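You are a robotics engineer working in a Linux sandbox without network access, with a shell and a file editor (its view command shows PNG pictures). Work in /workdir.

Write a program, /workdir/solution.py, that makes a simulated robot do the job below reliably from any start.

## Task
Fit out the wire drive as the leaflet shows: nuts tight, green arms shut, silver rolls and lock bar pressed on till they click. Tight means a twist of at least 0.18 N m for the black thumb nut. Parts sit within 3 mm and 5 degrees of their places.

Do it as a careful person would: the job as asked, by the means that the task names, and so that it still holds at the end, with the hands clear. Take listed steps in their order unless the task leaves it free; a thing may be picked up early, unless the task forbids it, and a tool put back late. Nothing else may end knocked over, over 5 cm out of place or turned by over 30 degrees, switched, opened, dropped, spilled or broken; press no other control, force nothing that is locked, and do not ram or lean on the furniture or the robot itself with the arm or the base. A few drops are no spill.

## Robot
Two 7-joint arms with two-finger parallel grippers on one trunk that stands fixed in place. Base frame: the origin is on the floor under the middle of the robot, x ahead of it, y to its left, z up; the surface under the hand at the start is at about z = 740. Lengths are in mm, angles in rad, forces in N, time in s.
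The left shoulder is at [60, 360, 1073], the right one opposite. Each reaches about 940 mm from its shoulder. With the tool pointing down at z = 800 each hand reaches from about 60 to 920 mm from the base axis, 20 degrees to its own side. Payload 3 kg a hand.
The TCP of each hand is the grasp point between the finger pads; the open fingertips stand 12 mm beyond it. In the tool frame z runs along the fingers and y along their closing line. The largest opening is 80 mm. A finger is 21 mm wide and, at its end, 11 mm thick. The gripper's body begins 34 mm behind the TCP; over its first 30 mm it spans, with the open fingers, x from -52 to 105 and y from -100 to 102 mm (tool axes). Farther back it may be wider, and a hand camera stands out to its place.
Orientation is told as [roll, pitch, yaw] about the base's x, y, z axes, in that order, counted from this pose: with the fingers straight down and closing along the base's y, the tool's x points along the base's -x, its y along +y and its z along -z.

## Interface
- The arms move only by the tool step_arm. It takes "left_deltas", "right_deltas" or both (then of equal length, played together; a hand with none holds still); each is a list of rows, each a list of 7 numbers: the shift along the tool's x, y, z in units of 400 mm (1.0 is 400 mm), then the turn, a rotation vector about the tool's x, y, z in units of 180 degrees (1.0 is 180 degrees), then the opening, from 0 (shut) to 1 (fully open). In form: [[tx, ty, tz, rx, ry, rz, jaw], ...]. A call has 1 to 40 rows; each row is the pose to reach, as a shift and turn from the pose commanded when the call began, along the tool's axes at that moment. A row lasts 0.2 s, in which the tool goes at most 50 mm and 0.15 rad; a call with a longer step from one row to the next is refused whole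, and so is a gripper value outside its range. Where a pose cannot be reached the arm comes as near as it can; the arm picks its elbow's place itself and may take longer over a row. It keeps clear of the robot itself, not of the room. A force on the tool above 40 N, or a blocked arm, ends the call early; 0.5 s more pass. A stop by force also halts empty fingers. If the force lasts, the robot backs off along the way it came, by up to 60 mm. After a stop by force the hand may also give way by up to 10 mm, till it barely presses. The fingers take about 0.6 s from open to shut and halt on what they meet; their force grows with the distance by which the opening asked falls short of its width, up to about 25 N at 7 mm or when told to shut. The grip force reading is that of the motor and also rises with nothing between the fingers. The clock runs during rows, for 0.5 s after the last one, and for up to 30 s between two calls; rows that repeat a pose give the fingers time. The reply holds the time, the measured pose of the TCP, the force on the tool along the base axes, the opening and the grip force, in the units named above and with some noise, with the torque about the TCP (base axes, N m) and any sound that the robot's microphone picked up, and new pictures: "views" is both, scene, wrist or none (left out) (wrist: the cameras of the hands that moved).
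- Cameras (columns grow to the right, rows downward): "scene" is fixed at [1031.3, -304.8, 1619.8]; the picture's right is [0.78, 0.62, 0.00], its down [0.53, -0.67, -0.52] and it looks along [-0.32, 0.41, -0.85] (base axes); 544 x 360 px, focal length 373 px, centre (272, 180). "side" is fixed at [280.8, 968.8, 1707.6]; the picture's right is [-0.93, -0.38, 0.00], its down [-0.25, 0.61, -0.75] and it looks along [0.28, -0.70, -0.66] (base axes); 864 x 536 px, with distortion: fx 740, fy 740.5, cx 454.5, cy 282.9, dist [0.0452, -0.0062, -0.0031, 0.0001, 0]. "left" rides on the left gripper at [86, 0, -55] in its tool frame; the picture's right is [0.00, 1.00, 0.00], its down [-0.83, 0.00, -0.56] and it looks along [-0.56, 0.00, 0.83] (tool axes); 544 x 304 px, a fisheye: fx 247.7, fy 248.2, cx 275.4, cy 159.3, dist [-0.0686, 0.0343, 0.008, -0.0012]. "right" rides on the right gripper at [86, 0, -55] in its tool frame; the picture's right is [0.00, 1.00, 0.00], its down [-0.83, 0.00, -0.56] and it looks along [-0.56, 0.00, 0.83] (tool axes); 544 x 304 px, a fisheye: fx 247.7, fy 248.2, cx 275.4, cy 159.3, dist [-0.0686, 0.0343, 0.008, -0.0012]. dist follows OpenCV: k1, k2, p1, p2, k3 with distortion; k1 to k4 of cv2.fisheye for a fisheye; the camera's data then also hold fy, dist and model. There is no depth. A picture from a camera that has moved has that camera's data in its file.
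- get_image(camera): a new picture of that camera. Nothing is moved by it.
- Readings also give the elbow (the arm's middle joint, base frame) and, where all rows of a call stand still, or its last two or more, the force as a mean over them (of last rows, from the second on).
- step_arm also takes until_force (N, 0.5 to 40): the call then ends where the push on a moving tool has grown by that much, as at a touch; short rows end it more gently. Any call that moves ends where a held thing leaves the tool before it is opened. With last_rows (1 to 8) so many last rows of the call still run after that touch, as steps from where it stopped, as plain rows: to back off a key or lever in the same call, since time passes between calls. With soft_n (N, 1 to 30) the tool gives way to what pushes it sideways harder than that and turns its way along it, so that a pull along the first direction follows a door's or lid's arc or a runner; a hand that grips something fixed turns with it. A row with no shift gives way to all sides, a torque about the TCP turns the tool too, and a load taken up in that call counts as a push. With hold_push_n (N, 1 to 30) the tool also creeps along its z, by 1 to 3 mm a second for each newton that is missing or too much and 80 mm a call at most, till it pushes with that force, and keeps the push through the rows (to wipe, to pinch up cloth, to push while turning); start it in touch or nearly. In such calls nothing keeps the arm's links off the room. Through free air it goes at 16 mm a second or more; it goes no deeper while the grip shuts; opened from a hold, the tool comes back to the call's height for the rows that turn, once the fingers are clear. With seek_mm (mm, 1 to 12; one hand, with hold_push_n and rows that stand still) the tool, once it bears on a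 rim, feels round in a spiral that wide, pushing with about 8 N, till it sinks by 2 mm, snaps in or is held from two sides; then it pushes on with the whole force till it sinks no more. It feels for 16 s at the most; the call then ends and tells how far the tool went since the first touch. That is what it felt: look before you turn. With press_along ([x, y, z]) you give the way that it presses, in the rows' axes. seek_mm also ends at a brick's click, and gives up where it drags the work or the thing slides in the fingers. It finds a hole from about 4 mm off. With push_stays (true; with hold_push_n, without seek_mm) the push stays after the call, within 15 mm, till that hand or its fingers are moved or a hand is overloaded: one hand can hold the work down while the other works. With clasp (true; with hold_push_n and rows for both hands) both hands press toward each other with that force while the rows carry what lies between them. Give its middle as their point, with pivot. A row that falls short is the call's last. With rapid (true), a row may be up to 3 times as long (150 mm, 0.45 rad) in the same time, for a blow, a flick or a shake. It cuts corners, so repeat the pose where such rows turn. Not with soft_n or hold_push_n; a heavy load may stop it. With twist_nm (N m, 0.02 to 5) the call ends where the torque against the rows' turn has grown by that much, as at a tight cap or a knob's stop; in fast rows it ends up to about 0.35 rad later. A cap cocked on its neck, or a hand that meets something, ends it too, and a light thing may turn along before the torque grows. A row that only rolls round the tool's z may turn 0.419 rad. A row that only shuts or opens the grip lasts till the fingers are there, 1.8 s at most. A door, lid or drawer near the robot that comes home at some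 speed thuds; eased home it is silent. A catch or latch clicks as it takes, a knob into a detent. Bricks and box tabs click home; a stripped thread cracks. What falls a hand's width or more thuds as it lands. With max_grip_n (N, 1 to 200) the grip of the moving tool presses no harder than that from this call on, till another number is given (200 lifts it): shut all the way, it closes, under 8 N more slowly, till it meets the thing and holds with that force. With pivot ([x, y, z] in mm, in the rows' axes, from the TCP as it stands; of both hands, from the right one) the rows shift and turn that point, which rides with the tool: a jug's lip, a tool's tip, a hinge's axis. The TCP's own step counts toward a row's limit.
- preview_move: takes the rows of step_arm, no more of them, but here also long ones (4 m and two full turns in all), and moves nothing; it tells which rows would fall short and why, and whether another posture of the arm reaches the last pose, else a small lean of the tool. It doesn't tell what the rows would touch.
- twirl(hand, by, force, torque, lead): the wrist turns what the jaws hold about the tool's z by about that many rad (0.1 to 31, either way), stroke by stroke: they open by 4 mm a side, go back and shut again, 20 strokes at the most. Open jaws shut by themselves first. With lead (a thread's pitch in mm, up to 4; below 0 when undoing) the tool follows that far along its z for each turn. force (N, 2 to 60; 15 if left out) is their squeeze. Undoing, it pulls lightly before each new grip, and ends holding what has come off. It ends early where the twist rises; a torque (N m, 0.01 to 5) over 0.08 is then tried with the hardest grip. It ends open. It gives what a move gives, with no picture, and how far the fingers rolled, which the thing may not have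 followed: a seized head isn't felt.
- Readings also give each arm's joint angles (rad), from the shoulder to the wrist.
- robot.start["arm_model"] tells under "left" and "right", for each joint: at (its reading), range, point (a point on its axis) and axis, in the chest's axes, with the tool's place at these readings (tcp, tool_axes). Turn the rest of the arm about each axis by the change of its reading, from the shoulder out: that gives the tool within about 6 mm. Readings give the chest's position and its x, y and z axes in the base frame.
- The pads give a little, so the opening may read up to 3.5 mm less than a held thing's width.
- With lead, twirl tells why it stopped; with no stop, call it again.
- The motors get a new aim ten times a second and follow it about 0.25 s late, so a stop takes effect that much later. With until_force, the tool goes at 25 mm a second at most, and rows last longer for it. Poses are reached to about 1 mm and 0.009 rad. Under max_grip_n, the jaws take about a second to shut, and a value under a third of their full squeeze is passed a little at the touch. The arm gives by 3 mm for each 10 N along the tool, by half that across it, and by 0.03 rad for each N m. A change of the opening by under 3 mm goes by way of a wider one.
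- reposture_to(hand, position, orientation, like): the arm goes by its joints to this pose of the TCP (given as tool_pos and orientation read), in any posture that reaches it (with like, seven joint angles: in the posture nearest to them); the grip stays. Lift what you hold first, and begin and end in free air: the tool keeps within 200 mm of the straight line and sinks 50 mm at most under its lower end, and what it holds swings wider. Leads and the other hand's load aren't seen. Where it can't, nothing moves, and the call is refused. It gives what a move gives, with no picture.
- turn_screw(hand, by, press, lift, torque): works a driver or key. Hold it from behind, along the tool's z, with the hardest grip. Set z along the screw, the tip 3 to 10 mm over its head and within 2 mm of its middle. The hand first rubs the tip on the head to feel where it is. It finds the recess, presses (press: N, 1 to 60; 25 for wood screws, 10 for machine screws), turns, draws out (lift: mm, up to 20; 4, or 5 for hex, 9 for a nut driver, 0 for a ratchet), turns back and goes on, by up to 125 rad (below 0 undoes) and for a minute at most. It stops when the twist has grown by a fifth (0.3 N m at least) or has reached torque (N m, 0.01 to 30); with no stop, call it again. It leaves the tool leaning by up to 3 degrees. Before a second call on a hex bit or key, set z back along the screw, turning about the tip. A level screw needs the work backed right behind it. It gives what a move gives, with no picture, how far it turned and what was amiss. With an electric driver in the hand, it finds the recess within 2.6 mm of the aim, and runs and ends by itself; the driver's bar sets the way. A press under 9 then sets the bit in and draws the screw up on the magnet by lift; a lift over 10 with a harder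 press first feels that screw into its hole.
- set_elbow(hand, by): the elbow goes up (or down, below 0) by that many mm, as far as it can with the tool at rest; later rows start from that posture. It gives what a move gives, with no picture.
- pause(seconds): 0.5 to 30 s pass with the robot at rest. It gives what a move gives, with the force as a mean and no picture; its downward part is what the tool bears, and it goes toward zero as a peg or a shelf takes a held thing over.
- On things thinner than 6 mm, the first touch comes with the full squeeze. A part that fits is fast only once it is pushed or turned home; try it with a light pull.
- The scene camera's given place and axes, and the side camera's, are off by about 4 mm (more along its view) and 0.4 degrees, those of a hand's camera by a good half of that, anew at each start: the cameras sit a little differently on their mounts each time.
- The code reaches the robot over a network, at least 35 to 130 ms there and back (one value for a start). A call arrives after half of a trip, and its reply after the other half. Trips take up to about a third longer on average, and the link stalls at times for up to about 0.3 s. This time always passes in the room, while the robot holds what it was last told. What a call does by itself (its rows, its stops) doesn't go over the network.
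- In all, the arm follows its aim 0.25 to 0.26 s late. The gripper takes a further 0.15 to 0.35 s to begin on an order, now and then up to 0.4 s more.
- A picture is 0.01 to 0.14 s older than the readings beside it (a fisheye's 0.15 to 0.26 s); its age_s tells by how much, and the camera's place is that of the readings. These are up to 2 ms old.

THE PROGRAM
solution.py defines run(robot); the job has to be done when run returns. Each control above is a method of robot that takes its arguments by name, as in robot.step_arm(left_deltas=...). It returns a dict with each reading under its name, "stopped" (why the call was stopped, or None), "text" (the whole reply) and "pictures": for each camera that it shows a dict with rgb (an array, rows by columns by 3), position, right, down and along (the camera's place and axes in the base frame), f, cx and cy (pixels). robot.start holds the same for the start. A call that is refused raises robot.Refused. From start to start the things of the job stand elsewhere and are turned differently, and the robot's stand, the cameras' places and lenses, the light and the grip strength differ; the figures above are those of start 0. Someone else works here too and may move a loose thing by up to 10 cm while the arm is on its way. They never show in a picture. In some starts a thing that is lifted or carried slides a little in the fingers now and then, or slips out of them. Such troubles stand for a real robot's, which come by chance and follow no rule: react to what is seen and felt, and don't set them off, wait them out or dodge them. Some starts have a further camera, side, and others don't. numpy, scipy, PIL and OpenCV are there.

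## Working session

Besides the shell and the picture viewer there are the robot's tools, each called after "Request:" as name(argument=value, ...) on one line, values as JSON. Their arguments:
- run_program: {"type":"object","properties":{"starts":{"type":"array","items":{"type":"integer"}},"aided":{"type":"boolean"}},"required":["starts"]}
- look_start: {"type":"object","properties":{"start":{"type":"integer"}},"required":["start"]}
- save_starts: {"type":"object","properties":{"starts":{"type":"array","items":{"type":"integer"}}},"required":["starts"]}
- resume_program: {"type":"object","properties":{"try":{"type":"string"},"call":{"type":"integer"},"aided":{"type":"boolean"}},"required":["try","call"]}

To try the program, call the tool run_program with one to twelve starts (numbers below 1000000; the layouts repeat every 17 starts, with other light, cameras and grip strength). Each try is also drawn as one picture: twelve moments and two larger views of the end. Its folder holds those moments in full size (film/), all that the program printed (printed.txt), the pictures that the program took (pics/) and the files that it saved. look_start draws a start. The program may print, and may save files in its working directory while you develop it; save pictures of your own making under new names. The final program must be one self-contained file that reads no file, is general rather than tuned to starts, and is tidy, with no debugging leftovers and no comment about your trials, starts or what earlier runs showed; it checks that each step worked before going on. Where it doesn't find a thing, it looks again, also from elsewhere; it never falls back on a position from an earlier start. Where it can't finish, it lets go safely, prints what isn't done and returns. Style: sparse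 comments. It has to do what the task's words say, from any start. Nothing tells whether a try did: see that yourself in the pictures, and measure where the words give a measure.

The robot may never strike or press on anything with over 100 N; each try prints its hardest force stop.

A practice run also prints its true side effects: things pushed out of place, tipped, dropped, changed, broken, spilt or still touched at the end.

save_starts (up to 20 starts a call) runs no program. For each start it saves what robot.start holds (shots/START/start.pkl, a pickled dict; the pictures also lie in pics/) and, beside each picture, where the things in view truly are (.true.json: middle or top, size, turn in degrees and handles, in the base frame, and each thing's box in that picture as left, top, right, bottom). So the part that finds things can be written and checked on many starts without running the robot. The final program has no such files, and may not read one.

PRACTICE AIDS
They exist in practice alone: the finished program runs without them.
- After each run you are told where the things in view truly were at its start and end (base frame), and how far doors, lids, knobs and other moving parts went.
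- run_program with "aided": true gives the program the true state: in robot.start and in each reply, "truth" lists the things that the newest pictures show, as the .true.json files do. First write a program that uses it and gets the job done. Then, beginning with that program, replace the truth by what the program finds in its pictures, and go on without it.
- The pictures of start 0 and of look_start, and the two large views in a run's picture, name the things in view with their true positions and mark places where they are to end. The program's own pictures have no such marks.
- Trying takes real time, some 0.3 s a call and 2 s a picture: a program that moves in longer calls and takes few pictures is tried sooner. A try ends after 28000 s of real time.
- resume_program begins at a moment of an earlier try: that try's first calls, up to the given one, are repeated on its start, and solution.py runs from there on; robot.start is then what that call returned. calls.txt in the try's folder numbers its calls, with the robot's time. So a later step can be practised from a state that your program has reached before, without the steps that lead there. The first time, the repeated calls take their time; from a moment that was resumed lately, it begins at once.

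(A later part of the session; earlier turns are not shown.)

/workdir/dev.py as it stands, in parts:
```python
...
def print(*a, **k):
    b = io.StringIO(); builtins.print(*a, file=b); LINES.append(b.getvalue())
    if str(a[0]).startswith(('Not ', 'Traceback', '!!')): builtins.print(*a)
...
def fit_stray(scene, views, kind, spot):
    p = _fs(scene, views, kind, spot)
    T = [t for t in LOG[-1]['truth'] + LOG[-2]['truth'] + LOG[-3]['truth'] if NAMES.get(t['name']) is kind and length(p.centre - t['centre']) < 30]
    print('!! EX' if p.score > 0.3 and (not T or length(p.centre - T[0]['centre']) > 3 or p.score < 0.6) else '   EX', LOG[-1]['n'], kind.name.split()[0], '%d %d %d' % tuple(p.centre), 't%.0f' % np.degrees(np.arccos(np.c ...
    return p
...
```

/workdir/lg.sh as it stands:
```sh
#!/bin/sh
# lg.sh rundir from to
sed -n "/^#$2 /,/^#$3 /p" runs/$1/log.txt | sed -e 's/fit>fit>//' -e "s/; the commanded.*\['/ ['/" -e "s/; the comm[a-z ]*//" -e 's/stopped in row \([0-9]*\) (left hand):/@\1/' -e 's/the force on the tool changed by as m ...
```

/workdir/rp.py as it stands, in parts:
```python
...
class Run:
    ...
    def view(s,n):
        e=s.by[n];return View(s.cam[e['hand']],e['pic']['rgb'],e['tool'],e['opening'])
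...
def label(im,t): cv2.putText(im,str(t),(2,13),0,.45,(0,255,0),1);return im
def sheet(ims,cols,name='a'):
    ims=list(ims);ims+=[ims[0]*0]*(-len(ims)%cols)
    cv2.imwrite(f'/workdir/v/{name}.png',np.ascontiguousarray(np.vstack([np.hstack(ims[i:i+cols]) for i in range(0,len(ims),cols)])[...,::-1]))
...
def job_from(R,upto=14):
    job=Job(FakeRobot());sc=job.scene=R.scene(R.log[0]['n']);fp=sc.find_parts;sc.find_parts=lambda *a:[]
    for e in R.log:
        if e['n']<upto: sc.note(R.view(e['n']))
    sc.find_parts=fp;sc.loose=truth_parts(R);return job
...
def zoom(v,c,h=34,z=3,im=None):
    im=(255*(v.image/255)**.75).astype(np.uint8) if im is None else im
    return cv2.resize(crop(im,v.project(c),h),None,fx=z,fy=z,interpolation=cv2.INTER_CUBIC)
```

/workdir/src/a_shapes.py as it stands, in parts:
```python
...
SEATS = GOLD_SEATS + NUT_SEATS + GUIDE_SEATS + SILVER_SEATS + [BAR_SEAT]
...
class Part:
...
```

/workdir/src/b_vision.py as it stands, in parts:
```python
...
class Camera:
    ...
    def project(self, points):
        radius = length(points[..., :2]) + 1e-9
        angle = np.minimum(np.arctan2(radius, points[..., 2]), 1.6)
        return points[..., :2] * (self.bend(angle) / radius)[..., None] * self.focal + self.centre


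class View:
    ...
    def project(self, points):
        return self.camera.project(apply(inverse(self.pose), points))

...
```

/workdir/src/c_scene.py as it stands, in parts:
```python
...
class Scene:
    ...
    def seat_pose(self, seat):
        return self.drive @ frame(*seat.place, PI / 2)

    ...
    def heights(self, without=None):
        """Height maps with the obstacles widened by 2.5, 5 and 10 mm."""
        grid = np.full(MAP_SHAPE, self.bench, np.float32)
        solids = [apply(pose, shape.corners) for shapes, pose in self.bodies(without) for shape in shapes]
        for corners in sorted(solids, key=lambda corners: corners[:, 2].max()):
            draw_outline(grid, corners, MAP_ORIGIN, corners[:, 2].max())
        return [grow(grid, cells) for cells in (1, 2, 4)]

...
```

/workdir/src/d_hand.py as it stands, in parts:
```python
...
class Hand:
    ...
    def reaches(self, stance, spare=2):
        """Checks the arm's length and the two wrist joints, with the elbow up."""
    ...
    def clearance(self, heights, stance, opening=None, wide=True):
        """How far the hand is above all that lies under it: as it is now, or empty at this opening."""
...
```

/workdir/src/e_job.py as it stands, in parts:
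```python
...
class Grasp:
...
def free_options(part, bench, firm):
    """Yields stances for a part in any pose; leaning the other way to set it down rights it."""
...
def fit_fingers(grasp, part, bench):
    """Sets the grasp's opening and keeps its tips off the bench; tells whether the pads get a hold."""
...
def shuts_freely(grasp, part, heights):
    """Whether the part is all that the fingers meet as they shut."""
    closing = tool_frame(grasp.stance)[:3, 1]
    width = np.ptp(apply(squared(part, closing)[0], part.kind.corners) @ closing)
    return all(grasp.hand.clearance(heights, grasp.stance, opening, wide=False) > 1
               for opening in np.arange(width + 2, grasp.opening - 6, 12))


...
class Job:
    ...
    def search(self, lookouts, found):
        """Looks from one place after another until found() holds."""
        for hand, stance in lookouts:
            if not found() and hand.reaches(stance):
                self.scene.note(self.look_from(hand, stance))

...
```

Request:
run_program(starts=[251,254,248,247,252,244], aided=true)

```text
start 251: the program ran to its end; ended at 1769 s after 423 calls; force stops 0; side effects: none; picture: runs/038_start251/film.png
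truly, at the start (base frame, mm): gold drive roll middle [634.0, 219.0, 746.0], turned -76.0 degrees; gold drive roll middle [583.0, 350.0, 746.0], turned -95.0 degrees; blue wire guide middle [775.0, 308.0, 757.0], turned -124.0 degrees; yellow wire guide middle [939.0, 241.0, 757.0], turned -98.0 degrees; white wire guide middle [806.0, 202.0, 757.0], turned -76.0 degrees; black thumb nut middle [753.0, 255.0, 752.0], turned -75.0 degrees; silver pressure roll middle [639.0, -141.0, 746.0], turned -104.0 degrees; black thumb nut middle [812.0, 377.0, 752.0], turned -80.0 degrees; silver pressure roll middle [601.0, -245.0, 746.0], turned -115.0 degrees; red lock bar middle [782.0, -169.0, 748.0], turned -123.0 degrees; left pressure arm middle [789.0, 112.0, 787.0], turned to 45.0 degrees (shut 0.0, open 45.0); right pressure arm middle [789.0, -12.0, 787.0], turned to 45.0 degrees (shut 0.0, open 45.0)
truly, at the end (base frame, mm): gold drive roll middle [694.0, 86.0, 792.0], turned -121.0 degrees; gold drive roll middle [694.0, 14.0, 792.0], turned -153.0 degrees; blue wire guide middle [715.0, 128.0, 797.0], turned -90.0 degrees; yellow wire guide middle [715.0, 50.0, 797.0], turned 90.0 degrees; white wire guide middle [715.0, -28.0, 797.0], turned 90.0 degrees; black thumb nut middle [694.0, 86.0, 810.0], turned -146.0 degrees; silver pressure roll middle [735.0, 86.0, 792.0], turned -45.0 degrees; black thumb nut middle [694.0, 14.0, 810.0], turned -144.0 degrees; silver pressure roll middle [736.0, 14.0, 792.0], turned -65.0 degrees; red lock bar middle [779.0, 50.0, 812.0], turned -90.0 degrees
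truly, parts that move: left pressure arm turns from 0 (shut) to 45 (open) degrees: 45 at the start, -0 to 45 on the way, -0 at the end; right pressure arm turns from 0 (shut) to 45 (open) degrees: 45 at the start, -0 to 45 on the way, 0.2 at the end
!! EVENT 20 fit>fit>insert>insert>go>travel>move [642. 199. 836.] stopped in row 8 (left hand): the held thing left the tool; the comman [('gold drive roll', [648.0, 229.0, 746.0], -80.0, 0), ('gold drive roll', [583.0, 350.0, 746.0], -95.0, 0)]
!! EVENT 50 fit>fit>insert>insert>go>travel>move [682.  49. 838.] stopped in row 15 (left hand): the held thing left the tool; the comma [('gold drive roll', [694.0, 86.0, 792.0], -120.0, 0), ('gold drive roll', [630.0, 206.0, 746.0], -112.0, 0)]
!! INJECT 144 white guide [770.6 113.  866.1  -2.2   0.9   0.5]
!! SET 173 l white 809 217 t0
!! SET 230 l yellow 824 266 t0
!! INJECT 246 yellow guide [744.9 109.4 863.1  -1.8   0.9   0.3]
!! SET 271 l yellow 692 316 t90
!! SET 294 l yellow 679 310 t0
!! EVENT 368 t>fetch>set_down>set_down>go>travel>move [ 640. -135.  771.] stopped in row 7 (right hand): the held thing left the tool; the comma [('red lock bar', [708.0, -151.0, 748.0], -124.0, 0)]
!! SET 394 r lock 639 -135 t0
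cpu 435 wall 1554 pics 164

start 254: the program ran to its end; ended at 838 s after 162 calls; force stops 0; side effects: none; picture: runs/038_start254/film.png
truly, at the start (base frame, mm): gold drive roll middle [622.0, 239.0, 746.0], turned -56.0 degrees; gold drive roll middle [695.0, 325.0, 746.0], turned -74.0 degrees; blue wire guide middle [750.0, 371.0, 757.0], turned -90.0 degrees; yellow wire guide middle [944.0, 286.0, 757.0], turned -59.0 degrees; white wire guide middle [781.0, 228.0, 757.0], turned -109.0 degrees; black thumb nut middle [735.0, 250.0, 752.0], turned -96.0 degrees; silver pressure roll middle [662.0, -154.0, 746.0], turned -97.0 degrees; black thumb nut middle [794.0, 351.0, 752.0], turned -118.0 degrees; silver pressure roll middle [598.0, -155.0, 746.0], turned -68.0 degrees; red lock bar middle [831.0, -168.0, 748.0], turned -71.0 degrees; left pressure arm middle [789.0, 112.0, 787.0], turned to 45.0 degrees (shut 0.0, open 45.0); right pressure arm middle [789.0, -12.0, 787.0], turned to 45.0 degrees (shut 0.0, open 45.0)
truly, at the end (base frame, mm): gold drive roll middle [695.0, 14.0, 792.0], turned -97.0 degrees; gold drive roll middle [694.0, 86.0, 792.0], turned -114.0 degrees; blue wire guide middle [715.0, 128.0, 797.0], turned -90.0 degrees; yellow wire guide middle [944.0, 286.0, 757.0], turned -59.0 degrees; white wire guide middle [745.0, 115.0, 786.0], turned -153.0 degrees; black thumb nut middle [694.0, 86.0, 810.0], turned -157.0 degrees; silver pressure roll middle [662.0, -154.0, 746.0], turned -97.0 degrees; black thumb nut middle [695.0, 14.0, 810.0], turned -179.0 degrees; silver pressure roll middle [598.0, -155.0, 746.0], turned -68.0 degrees; red lock bar middle [831.0, -168.0, 748.0], turned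 -71.0 degrees
truly, parts that move: left pressure arm turns from 0 (shut) to 45 (open) degrees: 45 at the start, 45 to 45 on the way, 45 at the end; right pressure arm turns from 0 (shut) to 45 (open) degrees: 45 at the start, 45 to 45 on the way, 45 at the end
!! INJECT 100 white guide [751.4 115.4 840.9  -2.5   0.6   0.1]
Not done: white guide, yellow guide, left silver roll, right silver roll, lock bar, arms shut; no white guide was found within reach
cpu 290 wall 897 pics 73

start 248: the program ran to its end; ended at 1786 s after 424 calls; force stops 0; side effects: none; picture: runs/038_start248/film.png
truly, at the start (base frame, mm): gold drive roll middle [703.0, 258.0, 746.0], turned -112.0 degrees; gold drive roll middle [670.0, 341.0, 746.0], turned -106.0 degrees; blue wire guide middle [813.0, 400.0, 757.0], turned -121.0 degrees; yellow wire guide middle [734.0, 332.0, 757.0], turned -98.0 degrees; white wire guide middle [849.0, 279.0, 757.0], turned -96.0 degrees; black thumb nut middle [803.0, 263.0, 752.0], turned -92.0 degrees; silver pressure roll middle [622.0, -128.0, 746.0], turned -60.0 degrees; black thumb nut middle [803.0, 347.0, 752.0], turned -69.0 degrees; silver pressure roll middle [661.0, -279.0, 746.0], turned -111.0 degrees; red lock bar middle [898.0, -193.0, 748.0], turned -80.0 degrees; right pressure arm middle [789.0, -12.0, 787.0], turned to 45.0 degrees (shut 0.0, open 45.0); left pressure arm middle [789.0, 112.0, 787.0], turned to 45.0 degrees (shut 0.0, open 45.0)
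truly, at the end (base frame, mm): gold drive roll middle [695.0, 86.0, 792.0], turned -152.0 degrees; gold drive roll middle [695.0, 14.0, 792.0], turned -146.0 degrees; blue wire guide middle [715.0, 128.0, 797.0], turned -90.0 degrees; yellow wire guide middle [715.0, 50.0, 797.0], turned -90.0 degrees; white wire guide middle [715.0, -28.0, 797.0], turned -90.0 degrees; black thumb nut middle [694.0, 14.0, 810.0], turned -88.0 degrees; silver pressure roll middle [736.0, 86.0, 792.0], turned 11.0 degrees; black thumb nut middle [694.0, 86.0, 810.0], turned -105.0 degrees; silver pressure roll middle [735.0, 14.0, 792.0], turned -61.0 degrees; red lock bar middle [779.0, 50.0, 812.0], turned -90.0 degrees
truly, parts that move: right pressure arm turns from 0 (shut) to 45 (open) degrees: 45 at the start, -0 to 45 on the way, -0 at the end; left pressure arm turns from 0 (shut) to 45 (open) degrees: 45 at the start, -0 to 45 on the way, 0.5 at the end
!! INJECT 44 left thumb nut [722.7 152.4 828.2  -2.1   0.6  -0.1]
!! SET 86 l thumb 680 468 t90
!! SET 107 l thumb 666 482 t0
!! EVENT 117 fit>fit>insert>insert>go>travel>move [694. 100. 851.] stopped in row 16 (left hand): the held thing left the tool; the comma [('black thumb nut', [803.0, 263.0, 752.0], -92.0, 0), ('black thumb nut', [682.0, 250.0, 752.0], -39.0, 0)]
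!! INJECT 178 right thumb nut [781.3 213.1 805.5   0.5  -0.5  -0.2]
!! EVENT 353 t>fetch>set_down>set_down>go>travel>move [ 671. -144.  797.] stopped in row 9 (right hand): the held thing left the tool; the comma [('red lock bar', [810.0, -158.0, 748.0], -122.0, 0)]
!! SET 392 r lock 640 -135 t0
cpu 393 wall 1558 pics 146

start 247: the program ran to its end; ended at 1517 s after 351 calls; force stops 0; side effects: none; picture: runs/038_start247/film.png
truly, at the start (base frame, mm): gold drive roll middle [617.0, 179.0, 746.0], turned -91.0 degrees; gold drive roll middle [703.0, 376.0, 746.0], turned -78.0 degrees; blue wire guide middle [794.0, 360.0, 757.0], turned -90.0 degrees; yellow wire guide middle [784.0, 241.0, 757.0], turned -100.0 degrees; white wire guide middle [861.0, 286.0, 757.0], turned -85.0 degrees; black thumb nut middle [817.0, 185.0, 752.0], turned -72.0 degrees; silver pressure roll middle [688.0, -129.0, 746.0], turned -80.0 degrees; black thumb nut middle [674.0, 295.0, 752.0], turned -115.0 degrees; silver pressure roll middle [633.0, -246.0, 746.0], turned -111.0 degrees; red lock bar middle [883.0, -206.0, 748.0], turned -56.0 degrees; right pressure arm middle [789.0, -12.0, 787.0], turned to 45.0 degrees (shut 0.0, open 45.0); left pressure arm middle [789.0, 112.0, 787.0], turned to 45.0 degrees (shut 0.0, open 45.0)
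truly, at the end (base frame, mm): gold drive roll middle [695.0, 14.0, 792.0], turned -130.0 degrees; gold drive roll middle [695.0, 86.0, 792.0], turned -118.0 degrees; blue wire guide middle [715.0, 128.0, 797.0], turned -90.0 degrees; yellow wire guide middle [715.0, 50.0, 797.0], turned -90.0 degrees; white wire guide middle [715.0, -28.0, 797.0], turned -90.0 degrees; black thumb nut middle [694.0, 86.0, 810.0], turned 7.0 degrees; silver pressure roll middle [736.0, 86.0, 792.0], turned -144.0 degrees; black thumb nut middle [694.0, 14.0, 810.0], turned -177.0 degrees; silver pressure roll middle [736.0, 14.0, 792.0], turned -39.0 degrees; red lock bar middle [779.0, 50.0, 812.0], turned -90.0 degrees
truly, parts that move: right pressure arm turns from 0 (shut) to 45 (open) degrees: 45 at the start, -0 to 45 on the way, 0.2 at the end; left pressure arm turns from 0 (shut) to 45 (open) degrees: 45 at the start, -0 to 45 on the way, 0.2 at the end
!! EX 27 gold 521 164 746 t0 s0.50 ?
!! INJECT 71 left thumb nut [725.  110.  860.1  -2.1   1.1   0.4]
!! SET 97 l thumb 731 228 t0
!! INJECT 156 blue guide [725.9 159.8 857.4  -2.4   0.9  -0.1]
!! SET 202 l blue 697 241 t0
!! EVENT 289 fit>fit>insert>insert>go>travel>move [696. -46. 844.] stopped in row 12 (left hand): the held thing left the tool; the comma [('silver pressure roll', [736.0, 86.0, 792.0], -144.0, 0), ('silver pressure roll', [625.0, -141.0, 746.0], -99.0, 0)]
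cpu 300 wall 1275 pics 136

start 252: the program ran to its end; ended at 1818 s after 407 calls; force stops 0; side effects: none; picture: runs/038_start252/film.png
truly, at the start (base frame, mm): gold drive roll middle [649.0, 187.0, 746.0], turned -111.0 degrees; gold drive roll middle [705.0, 348.0, 746.0], turned -67.0 degrees; blue wire guide middle [827.0, 383.0, 757.0], turned -90.0 degrees; yellow wire guide middle [847.0, 204.0, 757.0], turned -62.0 degrees; white wire guide middle [828.0, 263.0, 757.0], turned -51.0 degrees; black thumb nut middle [760.0, 267.0, 752.0], turned -99.0 degrees; silver pressure roll middle [608.0, -69.0, 746.0], turned -103.0 degrees; black thumb nut middle [683.0, 260.0, 752.0], turned -92.0 degrees; silver pressure roll middle [727.0, -188.0, 746.0], turned -85.0 degrees; red lock bar middle [793.0, -132.0, 748.0], turned -106.0 degrees; right pressure arm middle [789.0, -12.0, 787.0], turned to 45.0 degrees (shut 0.0, open 45.0); left pressure arm middle [789.0, 112.0, 787.0], turned to 45.0 degrees (shut 0.0, open 45.0)
truly, at the end (base frame, mm): gold drive roll middle [694.0, 14.0, 792.0], turned -151.0 degrees; gold drive roll middle [695.0, 86.0, 792.0], turned -107.0 degrees; blue wire guide middle [715.0, 128.0, 797.0], turned -90.0 degrees; yellow wire guide middle [715.0, 50.0, 797.0], turned -90.0 degrees; white wire guide middle [715.0, -28.0, 797.0], turned -90.0 degrees; black thumb nut middle [695.0, 14.0, 810.0], turned -167.0 degrees; silver pressure roll middle [736.0, 86.0, 792.0], turned -93.0 degrees; black thumb nut middle [695.0, 86.0, 810.0], turned -153.0 degrees; silver pressure roll middle [736.0, 14.0, 792.0], turned -25.0 degrees; red lock bar middle [779.0, 50.0, 812.0], turned 90.0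 degrees
truly, parts that move: right pressure arm turns from 0 (shut) to 45 (open) degrees: 45 at the start, -0 to 45 on the way, 0 at the end; left pressure arm turns from 0 (shut) to 45 (open) degrees: 45 at the start, -0 to 45 on the way, 0.3 at the end
!! INJECT 134 yellow guide [798.2 226.3 818.8  -1.6  -0.5  -0.1]
!! SET 159 l yellow 700 315 t90
!! SET 181 l yellow 697 326 t0
!! SET 275 r lock 640 -135 t0
!! INJECT 287 lock bar [728.1 -17.8 866.4  -1.5  -0.5  -0.3]
!! SET 317 r lock 611 -144 t0
!! SLID 330 red lock bar off(tool) [ 0.3  0.2 -0. ] tilt 180
!! SLID 335 red lock bar off(tool) [ 0.  -0.1 -0.6] tilt 180
!! SLID 340 red lock bar off(tool) [ 0.3  0.3 -0. ] tilt 180
!! SET 344 l lock 699 315 t180
!! SET 363 l lock 666 337 t90
!! SET 385 l lock 654 374 t0
cpu 494 wall 1607 pics 158

start 244: the program ran to its end; ended at 1128 s after 247 calls; force stops 0; side effects: none; picture: runs/038_start244/film.png
truly, at the start (base frame, mm): gold drive roll middle [619.0, 236.0, 746.0], turned -54.0 degrees; gold drive roll middle [713.0, 237.0, 746.0], turned -92.0 degrees; blue wire guide middle [861.0, 351.0, 757.0], turned -120.0 degrees; yellow wire guide middle [776.0, 220.0, 757.0], turned -117.0 degrees; white wire guide middle [839.0, 267.0, 757.0], turned -115.0 degrees; black thumb nut middle [777.0, 271.0, 752.0], turned -115.0 degrees; silver pressure roll middle [623.0, -98.0, 746.0], turned -61.0 degrees; black thumb nut middle [656.0, 316.0, 752.0], turned -117.0 degrees; silver pressure roll middle [604.0, -204.0, 746.0], turned -126.0 degrees; red lock bar middle [755.0, -162.0, 748.0], turned -103.0 degrees; right pressure arm middle [789.0, -12.0, 787.0], turned to 45.0 degrees (shut 0.0, open 45.0); left pressure arm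 middle [789.0, 112.0, 787.0], turned to 45.0 degrees (shut 0.0, open 45.0)
truly, at the end (base frame, mm): gold drive roll middle [695.0, 87.0, 792.0], turned -78.0 degrees; gold drive roll middle [695.0, 14.0, 792.0], turned -122.0 degrees; blue wire guide middle [715.0, 128.0, 797.0], turned -90.0 degrees; yellow wire guide middle [715.0, 50.0, 797.0], turned -90.0 degrees; white wire guide middle [715.0, -28.0, 797.0], turned -90.0 degrees; black thumb nut middle [695.0, 86.0, 810.0], turned 162.0 degrees; silver pressure roll middle [736.0, 14.0, 792.0], turned 29.0 degrees; black thumb nut middle [695.0, 14.0, 810.0], turned -178.0 degrees; silver pressure roll middle [736.0, 86.0, 792.0], turned -76.0 degrees; red lock bar middle [779.0, 50.0, 812.0], turned -90.0 degrees
truly, parts that move: right pressure arm turns from 0 (shut) to 45 (open) degrees: 45 at the start, -0 to 45 on the way, 0.1 at the end; left pressure arm turns from 0 (shut) to 45 (open) degrees: 45 at the start, -0 to 45 on the way, 0.1 at the end
!! INJECT 20 left gold roll [642.5 189.  800.   -0.6  -0.5  -0.2]
!! SET 44 l gold 624 224 t0
!! INJECT 85 left thumb nut [717.  137.5 829.8  -1.6   0.6   0.1]
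cpu 207 wall 987 pics 103
```

```bash
cd /workdir && ./lg.sh 038_start254 100 162 150 | grep -v "^#" ; ./lg.sh 038_start247 12 46 150 | grep -v "examine>\|^   SAW $" | cut -c1-150; OMP_NUM_THREADS=1 python3 -c "
from rp import *
R=Run('038_start254')
ns=[n for n in R.by if 101<=n<=125]
print(ns)
c=np.array([745,115,786.])
ims=[label(zoom(R.view(n),c,45,3),n) for n in ns[:12]]
sheet(ims,6)
"
```

```text
!! INJECT 100 white guide [751.4 115.4 840.9  -2.5   0.6   0.1]
   EX 111 white 745 114 785 t90 s0.74 e0 t90
   SAW 
   SAW yellow [944.1 285.4] s0.96 e[ 0.1 -0.6] 3d
   SAW silver [ 661.9 -154.4] s0.97 e[-0.1 -0.4] | lock [ 830.6 -168.1] s0.95 e[-0.4 -0.1] 0d | silver [ 598.2 -155.1] s0.93 e[ 0.2 -0.1]
   SAW lock [ 830.7 -167.5] s0.93 e[-0.3  0.5] 0d
   SAW silver [ 661.6 -154.1] s0.97 e[-0.4 -0.1] | lock [ 830.5 -168. ] s0.95 e[-0.5  0. ] -0d
   SAW silver [ 597.6 -154.6] s0.98 e[-0.4  0.4] | silver [ 661.2 -154. ] s0.98 e[-0.8  0. ]
   SAW silver [ 662.  -154.1] s0.96 e[ 0.  -0.1] | silver [ 598.4 -154.5] s0.96 e[0.4 0.5]
   SAW 
   SAW 
   SAW yellow [944.  286.2] s0.96 e[0.  0.2] 2d
   SAW yellow [943.3 286.4] s0.96 e[-0.7  0.4] 1d
   SAW silver [ 662.4 -154.8] s0.98 e[ 0.4 -0.8] | silver [ 598.7 -155.4] s0.96 e[ 0.7 -0.4] | lock [ 831.2 -168.4] s0.95 e[ 0.2 -0.4] 0d
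   SAW silver [ 662.3 -154.6] s0.98 e[ 0.3 -0.6] | silver [ 598.7 -155.4] s0.97 e[ 0.7 -0.4] | lock [ 831.1 -167.7] s0.95 e[0.1 0.3] 0d
   SAW 
   SAW yellow [945.3 287.1] s0.93 e[1.3 1.1] 5d
   SAW silver [ 598.1 -154.9] s0.97 e[0.1 0.1] | silver [ 661.9 -154.3] s0.97 e[-0.1 -0.3]
   SAW 
Not done: white guide, yellow guide, left silver roll, right silver roll, lock bar, arms shut; no white guide was found within reach
#12 77 r survey>look_from>go {views: wrist} p[689.8, 9.1, 910.5] o[-0.003, -0.002, 0.595] j79.8 F[0.3, 0.6, 0.5] E1250  
   DRIVE [760.23, 49.87, 780.52] -0.0006 {1: 45.0, -1: 45.1} share 0.90 mount [86.67, 0.71, -56.63]
#13 80 r survey>search>look_from>go {views: wrist} p[631.1, -149.5, 940.9] o[0.002, -0.003, 0.0] j79.8 F[1.0, 0.2, 0.5] E1345  
   SAW silver [ 687.1 -129.3] s0.97 e[-0.9 -0.3] | silver [ 633.1 -245.7] s0.97 e[0.1 0.3] | gold [616.2 178.9] s0.97 e[-0.8 -0.1] | lock [ 881.  -205
#14 85 r survey>search>look_from>go {views: wrist} p[761.8, -149.5, 940.6] o[-0.002, 0.0, 0.0] j79.8 F[1.0, -0.4, -0.2] E1259  
   SAW silver [ 687.6 -129.6] s1.00 e[-0.4 -0.6] | lock [ 881.6 -206.3] s0.93 e[-1.4 -0.3] 0d
== FIT left gold roll
#15 90 r fetch>confirm>look_from>go>park  p[429.5, -521.6, 1000.6] o[0.0, 0.0, 0.0] j79.8 F[-0.4, -0.2, 0.3] E1395  
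#16 93 l fetch>confirm>look_from>go {views: wrist} p[617.1, 179.7, 819.5] o[0.0, 0.0, -0.869] j55.1 F[-0.5, 0.4, 0.5] E1305  
   SAW gold [617.  178.6] s0.98 e[ 0.  -0.4] | yellow [785.9 240.2] s0.94 e[ 1.9 -0.8] 3d | thumb [673.9 294.7] s0.89 e[-0.1 -0.3] | thumb [817.4 184.
#17 97 l fetch>pick>go  p[617.4, 178.9, 774.5] o[0.002, 0.0, -0.878] j55.1 F[-0.2, 0.1, -0.3] E1277  
#18 99 l fetch>pick>move {until_force: 6} p[617.2, 178.7, 755.3] o[0.002, 0.0, -0.876] j55.1 F[0.4, 0.0, 0.7] E1265  
#19 100 l fetch>pick>set_jaw>stay {views: wrist} p[617.1, 178.6, 755.4] o[0.002, 0.0, -0.876] j0.0 F[0.0, 0.2, 0.3] E1265  
#20 102 l fetch>pick>set_jaw>stay  p[617.1, 178.7, 755.4] o[0.002, 0.0, -0.876] j55.3 F[0.4, -0.1, 0.2] E1265  
#21 105 l fetch>pick>rise>move {until_force: 12} p[616.6, 178.5, 800.6] o[0.002, 0.0, -0.878] j55.3 F[0.1, -0.3, 0.1] E1296  
!! EX 27 gold 521 164 746 t0 s0.50 ?
#28 147 l fetch>pick>go  p[520.8, 164.6, 775.2] o[0.0, 0.0, -0.873] j55.1 F[0.4, 0.3, 0.3] E1317  
#29 149 l fetch>pick>move {until_force: 6} p[521.7, 164.4, 754.8] o[0.0, 0.002, -0.871] j55.1 F[-0.3, -0.6, 0.2] E1301  
#30 151 l fetch>pick>set_jaw>stay {views: wrist} p[521.7, 164.5, 755.0] o[0.0, 0.002, -0.871] j0.0 F[-1.0, -0.1, -0.2] E1301  
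#31 153 l fetch>pick>set_jaw>stay  p[521.7, 164.4, 755.0] o[0.0, 0.002, -0.871] j54.5 F[-0.9, 1.3, -0.2] E1301  
#32 156 l fetch>pick>rise>move {until_force: 12} p[521.2, 165.6, 799.6] o[0.0, 0.0, -0.871] j54.5 F[0.2, 0.1, -0.1] E1328  
   EX 38 gold 557 193 817 t32 s0.17 ?
#39 190 l fetch>confirm>look_from>go {views: wrist} p[703.5, 374.9, 819.4] o[-0.002, -0.002, -0.877] j55.7 F[-0.2, 0.6, 0.6] E1274  
   SAW gold [703.  375.7] s0.96 e[-0.  -0.3] | gold [584.1 258.5] s0.94 e[0.1 0.5]
#40 194 l fetch>pick>go  p[703.2, 376.6, 775.3] o[-0.002, -0.002, -0.877] j55.7 F[-0.5, -0.5, -1.2] E1248  
#41 196 l fetch>pick>move {until_force: 6} p[703.2, 375.7, 755.3] o[-0.002, -0.002, -0.877] j55.7 F[0.4, -0.1, 0.8] E1236  
#42 198 l fetch>pick>set_jaw>stay {views: wrist} p[703.2, 375.6, 755.4] o[0.0, -0.002, -0.877] j38.5 F[-1.2, -0.5, 0.4] E1236  
#43 202 l insert>insert>go {views: wrist} p[695.2, 85.5, 840.2] o[0.0, 0.002, -1.564] j38.5 F[0.4, 0.1, -0.8] E1243  
   HELD gold drive roll off(tool) [ 0.2 -0.2  0.3] tilt 0
   LOAD -0.1638700219202785
#44 206 l insert>insert>move {until_force: 4} p[694.8, 85.2, 809.9] o[0.0, 0.004, -1.572] j38.5 F[-0.8, 0.5, -0.8] E1228 @15 touch
#45 208 l insert>insert>press>stay {hold_push_n: 5} p[695.0, 85.6, 801.3] o[0.0, 0.002, -1.572] j38.5 F[-1.9, 1.3, 4.0] E1222  
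#46 209 l insert>insert>press>rise>move  p[695.0, 85.6, 801.3] o[0.0, 0.002, -1.572] j38.5 F[-0.7, 0.1, 3.3] E1222  
[105, 106, 107, 108, 109, 111, 112, 113, 115, 116, 117, 118, 120, 121, 122, 123, 124]
```

View /workdir/v/a.png

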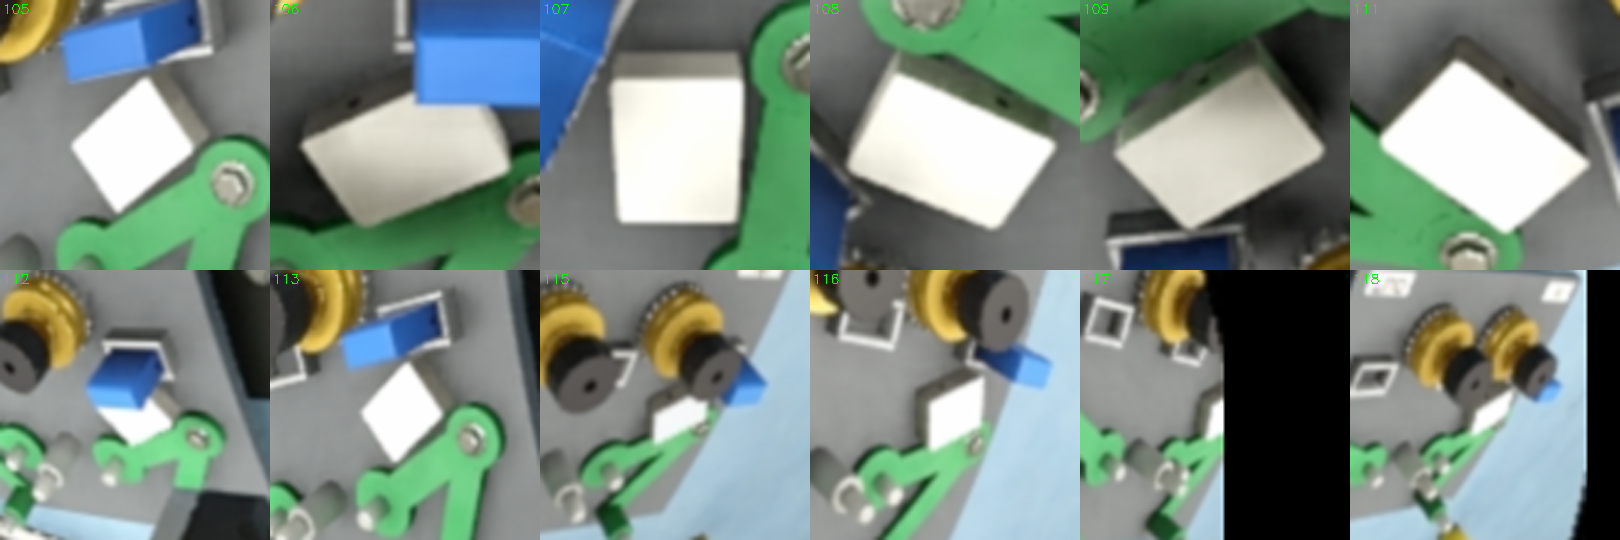

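```bash
cd /workdir && export OMP_NUM_THREADS=1 OPENBLAS_NUM_THREADS=1; python3 - <<'E'
import glob,re,ast
import numpy as np
for f in sorted(glob.glob('runs/*/log.txt')):
    last=None
    for l in open(f):
        if 'pick>set_jaw>stay {' in l:
            m=re.search(r' p(\[[^]]*\])',l);last=ast.literal_eval(m.group(1))
        if l.startswith('!! EVENT') and 'held thing' in l and last:
            T=ast.literal_eval(l[l.rindex(' [(')+1:]) if ' [(' in l else []
            T=[t for t in T if not(abs(t[1][0]-695)<2 and t[1][2]>790) and not (abs(t[1][0]-735.5)<2 and t[1][2]>790)]
            T.sort(key=lambda t:np.hypot(t[1][0]-last[0],t[1][1]-last[1]))
            print(f[5:17],np.round(last[:2]),[(t[0][:6],[int(v) for v in t[1]],t[3]) for t in T][:2])
E
cat > t34.py <<'E'
from rp import *
R=Run('038_start254');job=job_from(R);sc=job.scene
sc.fitted={s:Part(s.kind,sc.seat_pose(s)) for s in SEATS[:5]}
views=[R.view(n) for n in (106,107,108,109,111)]
sc.loose=[];part=fit_stray(sc,views,WHITE,np.array([745,115,786.]));print(part.pose,sc.arm_angles);sc.loose=[part]
pickle.dump(part.pose,open('P.pkl','wb'))
H=sc.heights(without=part);res=[]
for firm in (1,0):
  for st,aw in free_options(part,sc.bench,firm):
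    if not -3.8<st[3]<2.7 or not job.left.reaches(st): continue
    g=Grasp(job.left,st.copy(),False,aw)
    if not fit_fingers(g,part,sc.bench): continue
    res.append((job.left.clearance(H,g.stance,g.opening-6,False),shuts_freely(g,part,H),g.stance,g.opening,aw))
res.sort(key=lambda r:-r[0])
for r in res[:8]: print(r)
E
python3 t34.py
```

```text
021_start44/ [703. 258.] [('gold d', [700, 209, 746], 0), ('gold d', [670, 341, 746], 0)]
022_start49/ [677. 242.] [('gold d', [677, 241, 746], 0), ('gold d', [689, 310, 746], 0)]
022_start54/ [598. 198.] [('gold d', [600, 197, 746], 0), ('gold d', [696, 278, 746], 0)]
024_start55/ [649. 346.] [('gold d', [649, 344, 746], 0), ('gold d', [616, 126, 746], 0)]
025_start44/ [733. 333.] [('yellow', [725, 231, 757], 0)]
026_start39/ [863. 200.] [('black ', [841, 184, 754], 90)]
026_start48/ [760. 266.] [('black ', [760, 266, 752], 0)]
026_start48/ [803. 269.] [('white ', [752, 91, 797], 0)]
026_start49/ [677. 242.] [('gold d', [667, 236, 746], 0)]
028_start206 [ 616. -118.] [('silver', [616, -114, 746], 0), ('silver', [599, -247, 746], 0)]
028_start206 [ 581. -199.] [('silver', [580, -197, 746], 0)]
028_start207 [604.  75.] [('black ', [567, 46, 752], 180)]
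029_start212 [659. 262.] [('gold d', [668, 214, 746], 0), ('gold d', [680, 333, 746], 0)]
029_start212 [679. 333.] [('gold d', [678, 331, 746], 0)]
029_start212 [ 592. -117.] [('silver', [587, -123, 746], 0), ('silver', [671, -192, 746], 0)]
029_start212 [ 590. -125.] [('silver', [614, -82, 746], 0), ('silver', [671, -192, 746], 0)]
029_start212 [617. -84.] [('silver', [615, -87, 746], 0), ('silver', [671, -192, 746], 0)]
029_start212 [ 625. -154.] [('silver', [606, -170, 746], 0)]
033_start217 [583. 351.] [('gold d', [586, 353, 746], 0)]
033_start217 [813. 377.] [('black ', [862, 384, 752], 180)]
033_start217 [684. 376.] [('red lo', [696, 335, 748], 0)]
033_start228 [800. 231.] [('black ', [800, 231, 752], 0), ('black ', [792, 364, 752], 0)]
033_start228 [ 689. -235.] [('silver', [630, -190, 746], 0)]
037_start237 [ 640. -158.] [('red lo', [664, -161, 751], 90)]
037_start240 [701. 294.] [('black ', [699, 203, 752], 0)]
037_start240 [819. 286.] [('yellow', [798, 241, 757], 0)]
037_start240 [798. 240.] [('yellow', [784, 210, 757], 0)]
038_start247 [ 609. -169.] [('silver', [625, -141, 746], 0)]
038_start248 [666. 483.] [('black ', [682, 250, 752], 0), ('black ', [803, 263, 752], 0)]
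038_start248 [ 903. -216.] [('red lo', [810, -158, 748], 0)]
038_start251 [635. 219.] [('gold d', [648, 229, 746], 0), ('gold d', [583, 350, 746], 0)]
038_start251 [583. 349.] [('gold d', [630, 206, 746], 0)]
038_start251 [ 781. -168.] [('red lo', [708, -151, 748], 0)]
[[  0.89  -0.    -0.45 745.09]
 [  0.45  -0.     0.89 114.52]
 [ -0.    -1.    -0.   785.97]
 [  0.     0.     0.     1.  ]] {1: 0.7853981633974483, -1: 0.7853981633974483}
(np.float64(0.599979111628727), False, array([761.81, 103.55, 798.47,  -3.72,   0.  ,   0.  ]), np.float64(51.784609690828006), np.float64(4.377667127091125))
(np.float64(0.599979111628727), False, array([761.81, 103.55, 798.47,  -0.58,   0.  ,   0.  ]), np.float64(51.78460969082789), np.float64(4.377667127091128))
(np.float64(0.599979111628727), False, array([761.81, 103.55, 798.47,  -3.72,   0.  ,   0.  ]), np.float64(51.784609690828006), np.float64(4.377667127091125))
(np.float64(0.599979111628727), False, array([761.81, 103.55, 798.47,  -0.58,   0.  ,   0.  ]), np.float64(51.78460969082789), np.float64(4.377667127091128))
(np.float64(-0.38832174649928675), False, array([761.81, 103.55, 798.47,  -3.72,  -0.1 ,   0.  ]), np.float64(51.784609690828006), np.float64(4.387667104829502))
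(np.float64(-0.38832174649928675), False, array([761.81, 103.55, 798.47,  -3.72,   0.1 ,   0.  ]), np.float64(51.784609690828006), np.float64(4.3876671048295))
(np.float64(-0.38832174649928675), False, array([740.1 , 114.81, 798.47,  -3.2 ,  -0.1 ,   0.  ]), np.float64(55.444863728670896), np.float64(4.076865231344926))
(np.float64(-0.38832174649928675), False, array([758.4 ,  99.6 , 798.47,  -0.84,   0.1 ,   0.  ]), np.float64(45.98206736442262), np.float64(3.9949680453924037))
```

```bash
cd /workdir && OMP_NUM_THREADS=1 python3 -c "
from rp import *
R=Run('038_start247')
ns=[n for n in R.by if 22<=n<=27]
ims=[]
for n in ns[:3]:
    v=R.view(n);im=v.image.astype(np.uint8).copy();cv2.circle(im,tuple(int(u) for u in v.project(np.array([521,164,746.]))),30,(255,0,255),1);ims.append(label(im,n))
sheet(ims,3)
"
```

```text
(no output)
```

View /workdir/v/a.png

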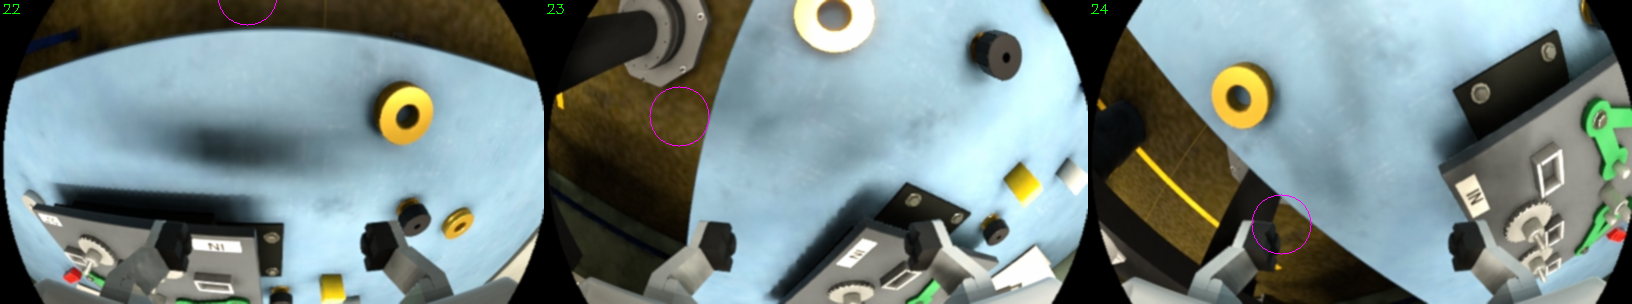

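```bash
cd /workdir && ls && wc -l src/*.py && cat mk.sh && cat src/c_stray.py
```

```text
G2.pkl
O.pkl
P.pkl
__pycache__
base_exp.py
cam.py
collect.py
dev.py
drops.py
e.py
ed.py
exp.py
geo.py
geo4.py
lg.sh
lib2.py
mk.sh
mke.sh
o0.txt
o1.txt
old
pics
rp.py
runs
shots
solution.py
src
start0
t1.py
t10.py
t11.py
t12.py
t13.py
t14.py
t15.py
t16.py
t17.py
t18.py
t19.py
t2.py
t20.py
t21.py
t22.py
t23.py
t24.py
t25.py
t26.py
t27.py
t28.py
t29.py
t3.py
t30.py
t31.py
t32.py
t33.py
t34.py
t4.py
t5.py
t6.py
t7.py
t8.py
t9.py
v
vt.py
  314 src/a_shapes.py
  225 src/b_vision.py
  273 src/c_scene.py
  151 src/c_stray.py
  207 src/d_hand.py
  556 src/e_job.py
 1726 total
#!/bin/sh
# mk.sh [final]
cd /workdir
cat src/*.py > solution.py
[ "$1" = final ] || cat dev.py >> solution.py
python3 -m py_compile solution.py && wc -l solution.py


# ---------------------------------------------------------------- parts that have fallen

LYING = [frame(), frame(roll=PI), frame(pitch=PI / 2), frame(roll=PI / 2)]
HOLE_HEIGHT = -5


def laid_down(kind, pose, level):
    """The nearest pose in which the part lies flat at this level."""
    up = pose[2, :3]
    axis = np.argmax(np.abs(up))
    face = np.eye(3)[axis] * np.sign(up[axis])
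    if kind.round:
        face = np.array([0, 0, np.sign(up[2])]) if abs(up[2]) > 0.7 else up * [1, 1, 0]
    flat = turned(pose, 0, turn_between(pose[:3, :3] @ face, (0, 0, 1)))
    flat[2, 3] += level - apply(flat, kind.corners)[:, 2].min()
    return flat


class Evidence:
    """What a view tells of a part in an unknown pose: pixels count for it or against it."""

    def __init__(self, scene, view, kind):
        self.view, self.kind = view, kind
        masks, light = view.colours(), view.image.mean(2)
        drive = grow(view.cover(scene.drive_bodies()), 2) > 0
        plate = (view.cover([(DRIVE[:1], scene.drive)]) > 0) & view.clear
        known = grow(view.cover([part.body for part in scene.parts()] + scene.leaflet), 2) > 0
        scene.note_free(view, masks['bench'] & ~drive)
        beyond = ~drive & ~map_value(scene.extent(), view.on_level(view.camera.pixels, scene.bench))
        bench = light[masks['bench']]
        masks['dark'] |= light < 0.3 * np.median(bench if bench.size else light)
        grey = np.median(light[plate]) if plate.any() else 0
        masks['dark'] &= ~drive | plate & (light < 0.5 * grey)
        masks['pale'] &= ~drive | plate & (light > 1.3 * grey)
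        fittings = (grow(view.cover([(DRIVE[3:], scene.drive)]), 1) > 0) & (kind.colour == 'pale')
        against = np.where(plate, -0.6, np.where(drive, -0.2, -1.0))
        if kind is SILVER:
            # From some sides bare metal is as grey as the plate.
            against[drive & (light > 0.7 * grey) & ~masks['green'] & ~masks['bench']] = 0
        favour, counted = (1 - 0.7 * fittings) * ~beyond, view.clear & ~known
        self.weights = {colour: np.float32(np.where(masks[colour], favour, against) * counted)
                        for colour in kind.coats}
        self.votes = np.max(list(self.weights.values()), 0)
        self.plate, self.beside = plate, masks['bench'] | drive | known | beyond

    def spots(self, scene):
        """Places of blobs that could be the part."""
        labels, count = ndimage.label(ndimage.binary_opening(self.votes > 0.5, iterations=2))
        for blob in (labels == k + 1 for k in range(count)):
            level = scene.drive[2, 3] if self.plate[blob].mean() > 0.5 else scene.bench
            spot = self.view.on_level(np.argwhere(blob).mean(0)[::-1], level + 10)
            distance = length(spot - self.view.eye)
            area = blob.sum() * (distance / self.view.camera.focal[0]) ** 2
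            rim = (grow(blob, 6) > grow(blob, 2)) & self.view.clear
            if distance < 420 and 150 < area < 3 * np.prod(sorted(self.kind.size)[1:]):
                if self.beside[rim].mean() > 0.5:
                    yield spot

    def support(self, pose):
        """The sum of the weights under the part's silhouette, and its area, both in mm2."""
        eye = apply(inverse(pose), self.view.eye)
        layers = sorted(zip(self.kind.shapes, self.kind.coats),
                        key=lambda layer: abs((layer[0].low + layer[0].high) / 2 - eye[2]))
        origin = np.round(self.view.project(pose[:3, 3])) - 80
        taken, total = np.zeros((161, 161), np.uint8), 0.0
        for shape, colour in layers:
            before = taken.copy()
            self.view.paint(taken, apply(pose, shape.corners), origin)
            rows, cols = np.nonzero(taken > before)
            total += ndimage.map_coordinates(self.weights[colour], [rows + origin[1], cols + origin[0]], order=0).sum()
        return np.array([total, taken.sum()]) * (length(eye) / self.view.camera.focal[0]) ** 2


def climb(merit, pose, steps):
    best = merit(pose)
    for shift, turn in steps:
        moves = [move for move in np.diag(np.repeat([shift, turn], 3)) if move.any()]
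        for _ in range(8):
            start = best
            for move, sign in itertools.product(moves, (1, -1)):
                trial = turned(pose, sign * move[:3], sign * move[3:])
                if (value := merit(trial)) > best:
                    best, pose = value, trial
            if best == start:
                break
    return best, pose


def hole_shows(view, pose):
    """How plainly the view shows the wire hole of a guide in this pose."""
    side = np.sign(pose[:3, 0] @ (view.eye - pose[:3, 3]))
    hole = apply(pose, (12 * side, 0, HOLE_HEIGHT))
    facing = side * pose[:3, 0] @ (view.eye - hole) / length(view.eye - hole)
    return (facing > 0.2) * view.sample(view.dots, hole[None])[0]


def fit_stray(scene, views, kind, spot):
    """The best pose for a part that lies anyhow near the spot."""
    clues = [Evidence(scene, view, kind) for view in views]
    grid = lattice(range(-45, 46, 3), range(-45, 46, 3), range(6, 76, 3)) + [*spot[:2], scene.bench]
    votes = sum(clue.view.sample(cv2.blur(clue.votes, (15, 15)), grid) for clue in clues)
    middle = grid[np.argmax(ndimage.uniform_filter(votes.reshape(31, 31, -1), 3))]

    def merit(pose):
        return sum(clue.support(pose)[0] for clue in clues)

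    def refined(guess, slack=(3, 3, 3, 0.2, 0.2, 0.2), reaches=(5, 3, 2), bonus=0.0):
        pose, share = align_part(views, kind, guess, slack, scene.bodies(), reaches)
        total, area = sum(clue.support(pose) for clue in clues)
        depths = scene.intrusion(apply(pose, kind.filling))
        overlap = max(depths.max() - 3, 0) / 20 + 3 * max(np.mean(depths > 0) - 0.3, 0)
        return Part(kind, pose, (total / max(area, 1) + share) / 2 + bonus - overlap, tumbled=True)

    if kind.round:
        starts = LYING[:1 + (kind is NUT)] + [frame(yaw=k * PI / 4) @ LYING[2] for k in range(8 if kind is NUT else 4)]
    else:
        starts = [frame(yaw=k * PI / 4) @ lying for k in range(4) for lying in (LYING[0], *LYING[2:])]
    rough = [climb(merit, frame(*middle) @ start, [(5, 0), (3, 0.3)]) for start in starts]
    fits = []
    for _, pose in sorted(rough, key=lambda found: -found[0])[:4]:
        _, pose = climb(merit, pose, [(2, 0.15), (1, 0.07)])
        fits.append(refined(pose))
        for level in (scene.bench, scene.drive[2, 3]):
            flat = laid_down(kind, pose, level)
            if abs(flat[2, 3] - pose[2, 3]) < 7:
                fits.append(refined(flat, (3, 3, 0, 0, 0, 0.2), bonus=0.06))
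    best = max(fits, key=lambda part: part.score)
    best = max(best, refined(best.pose, reaches=(8, 6, 4, 3, 2)), key=lambda part: part.score)
    if kind in GUIDES:
        best.pose = max(best.pose, best.pose @ frame(roll=PI),
                        key=lambda pose: sum(hole_shows(view, pose) for view in views))
    return best


def find_slide(view, load, others):
    """How far a held part has slid along the fingers; None if it isn't seen to be held squarely."""
    def slid(by):
        return view.tool @ frame(z=by) @ load.pose

    if load.kind in GUIDES:
        slides = np.arange(-12, 10.1, 0.5)
        marks = np.array([hole_shows(view, slid(by)) for by in slides])
        slide = np.median(slides[marks > 0.8 * marks.max()]) if marks.max() > 0.3 else None
        return slide if slide is not None and slide > -6 else None
    fits = [align_part([view], load.kind, slid(by), (0.7, 0.7, 3, 0, 0.04, 0), others, axes=view.tool[:3, :3])
            for by in (0, 3, -3, 6, 9)]
    slides = np.array([(pose - slid(0))[:3, 3] @ view.tool[:3, 2] for pose, _ in fits])
    shares = np.array([share for _, share in fits]) - 0.005 * np.abs(slides)
    return slides[shares.argmax()] if shares.max() > 0.45 else None
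```

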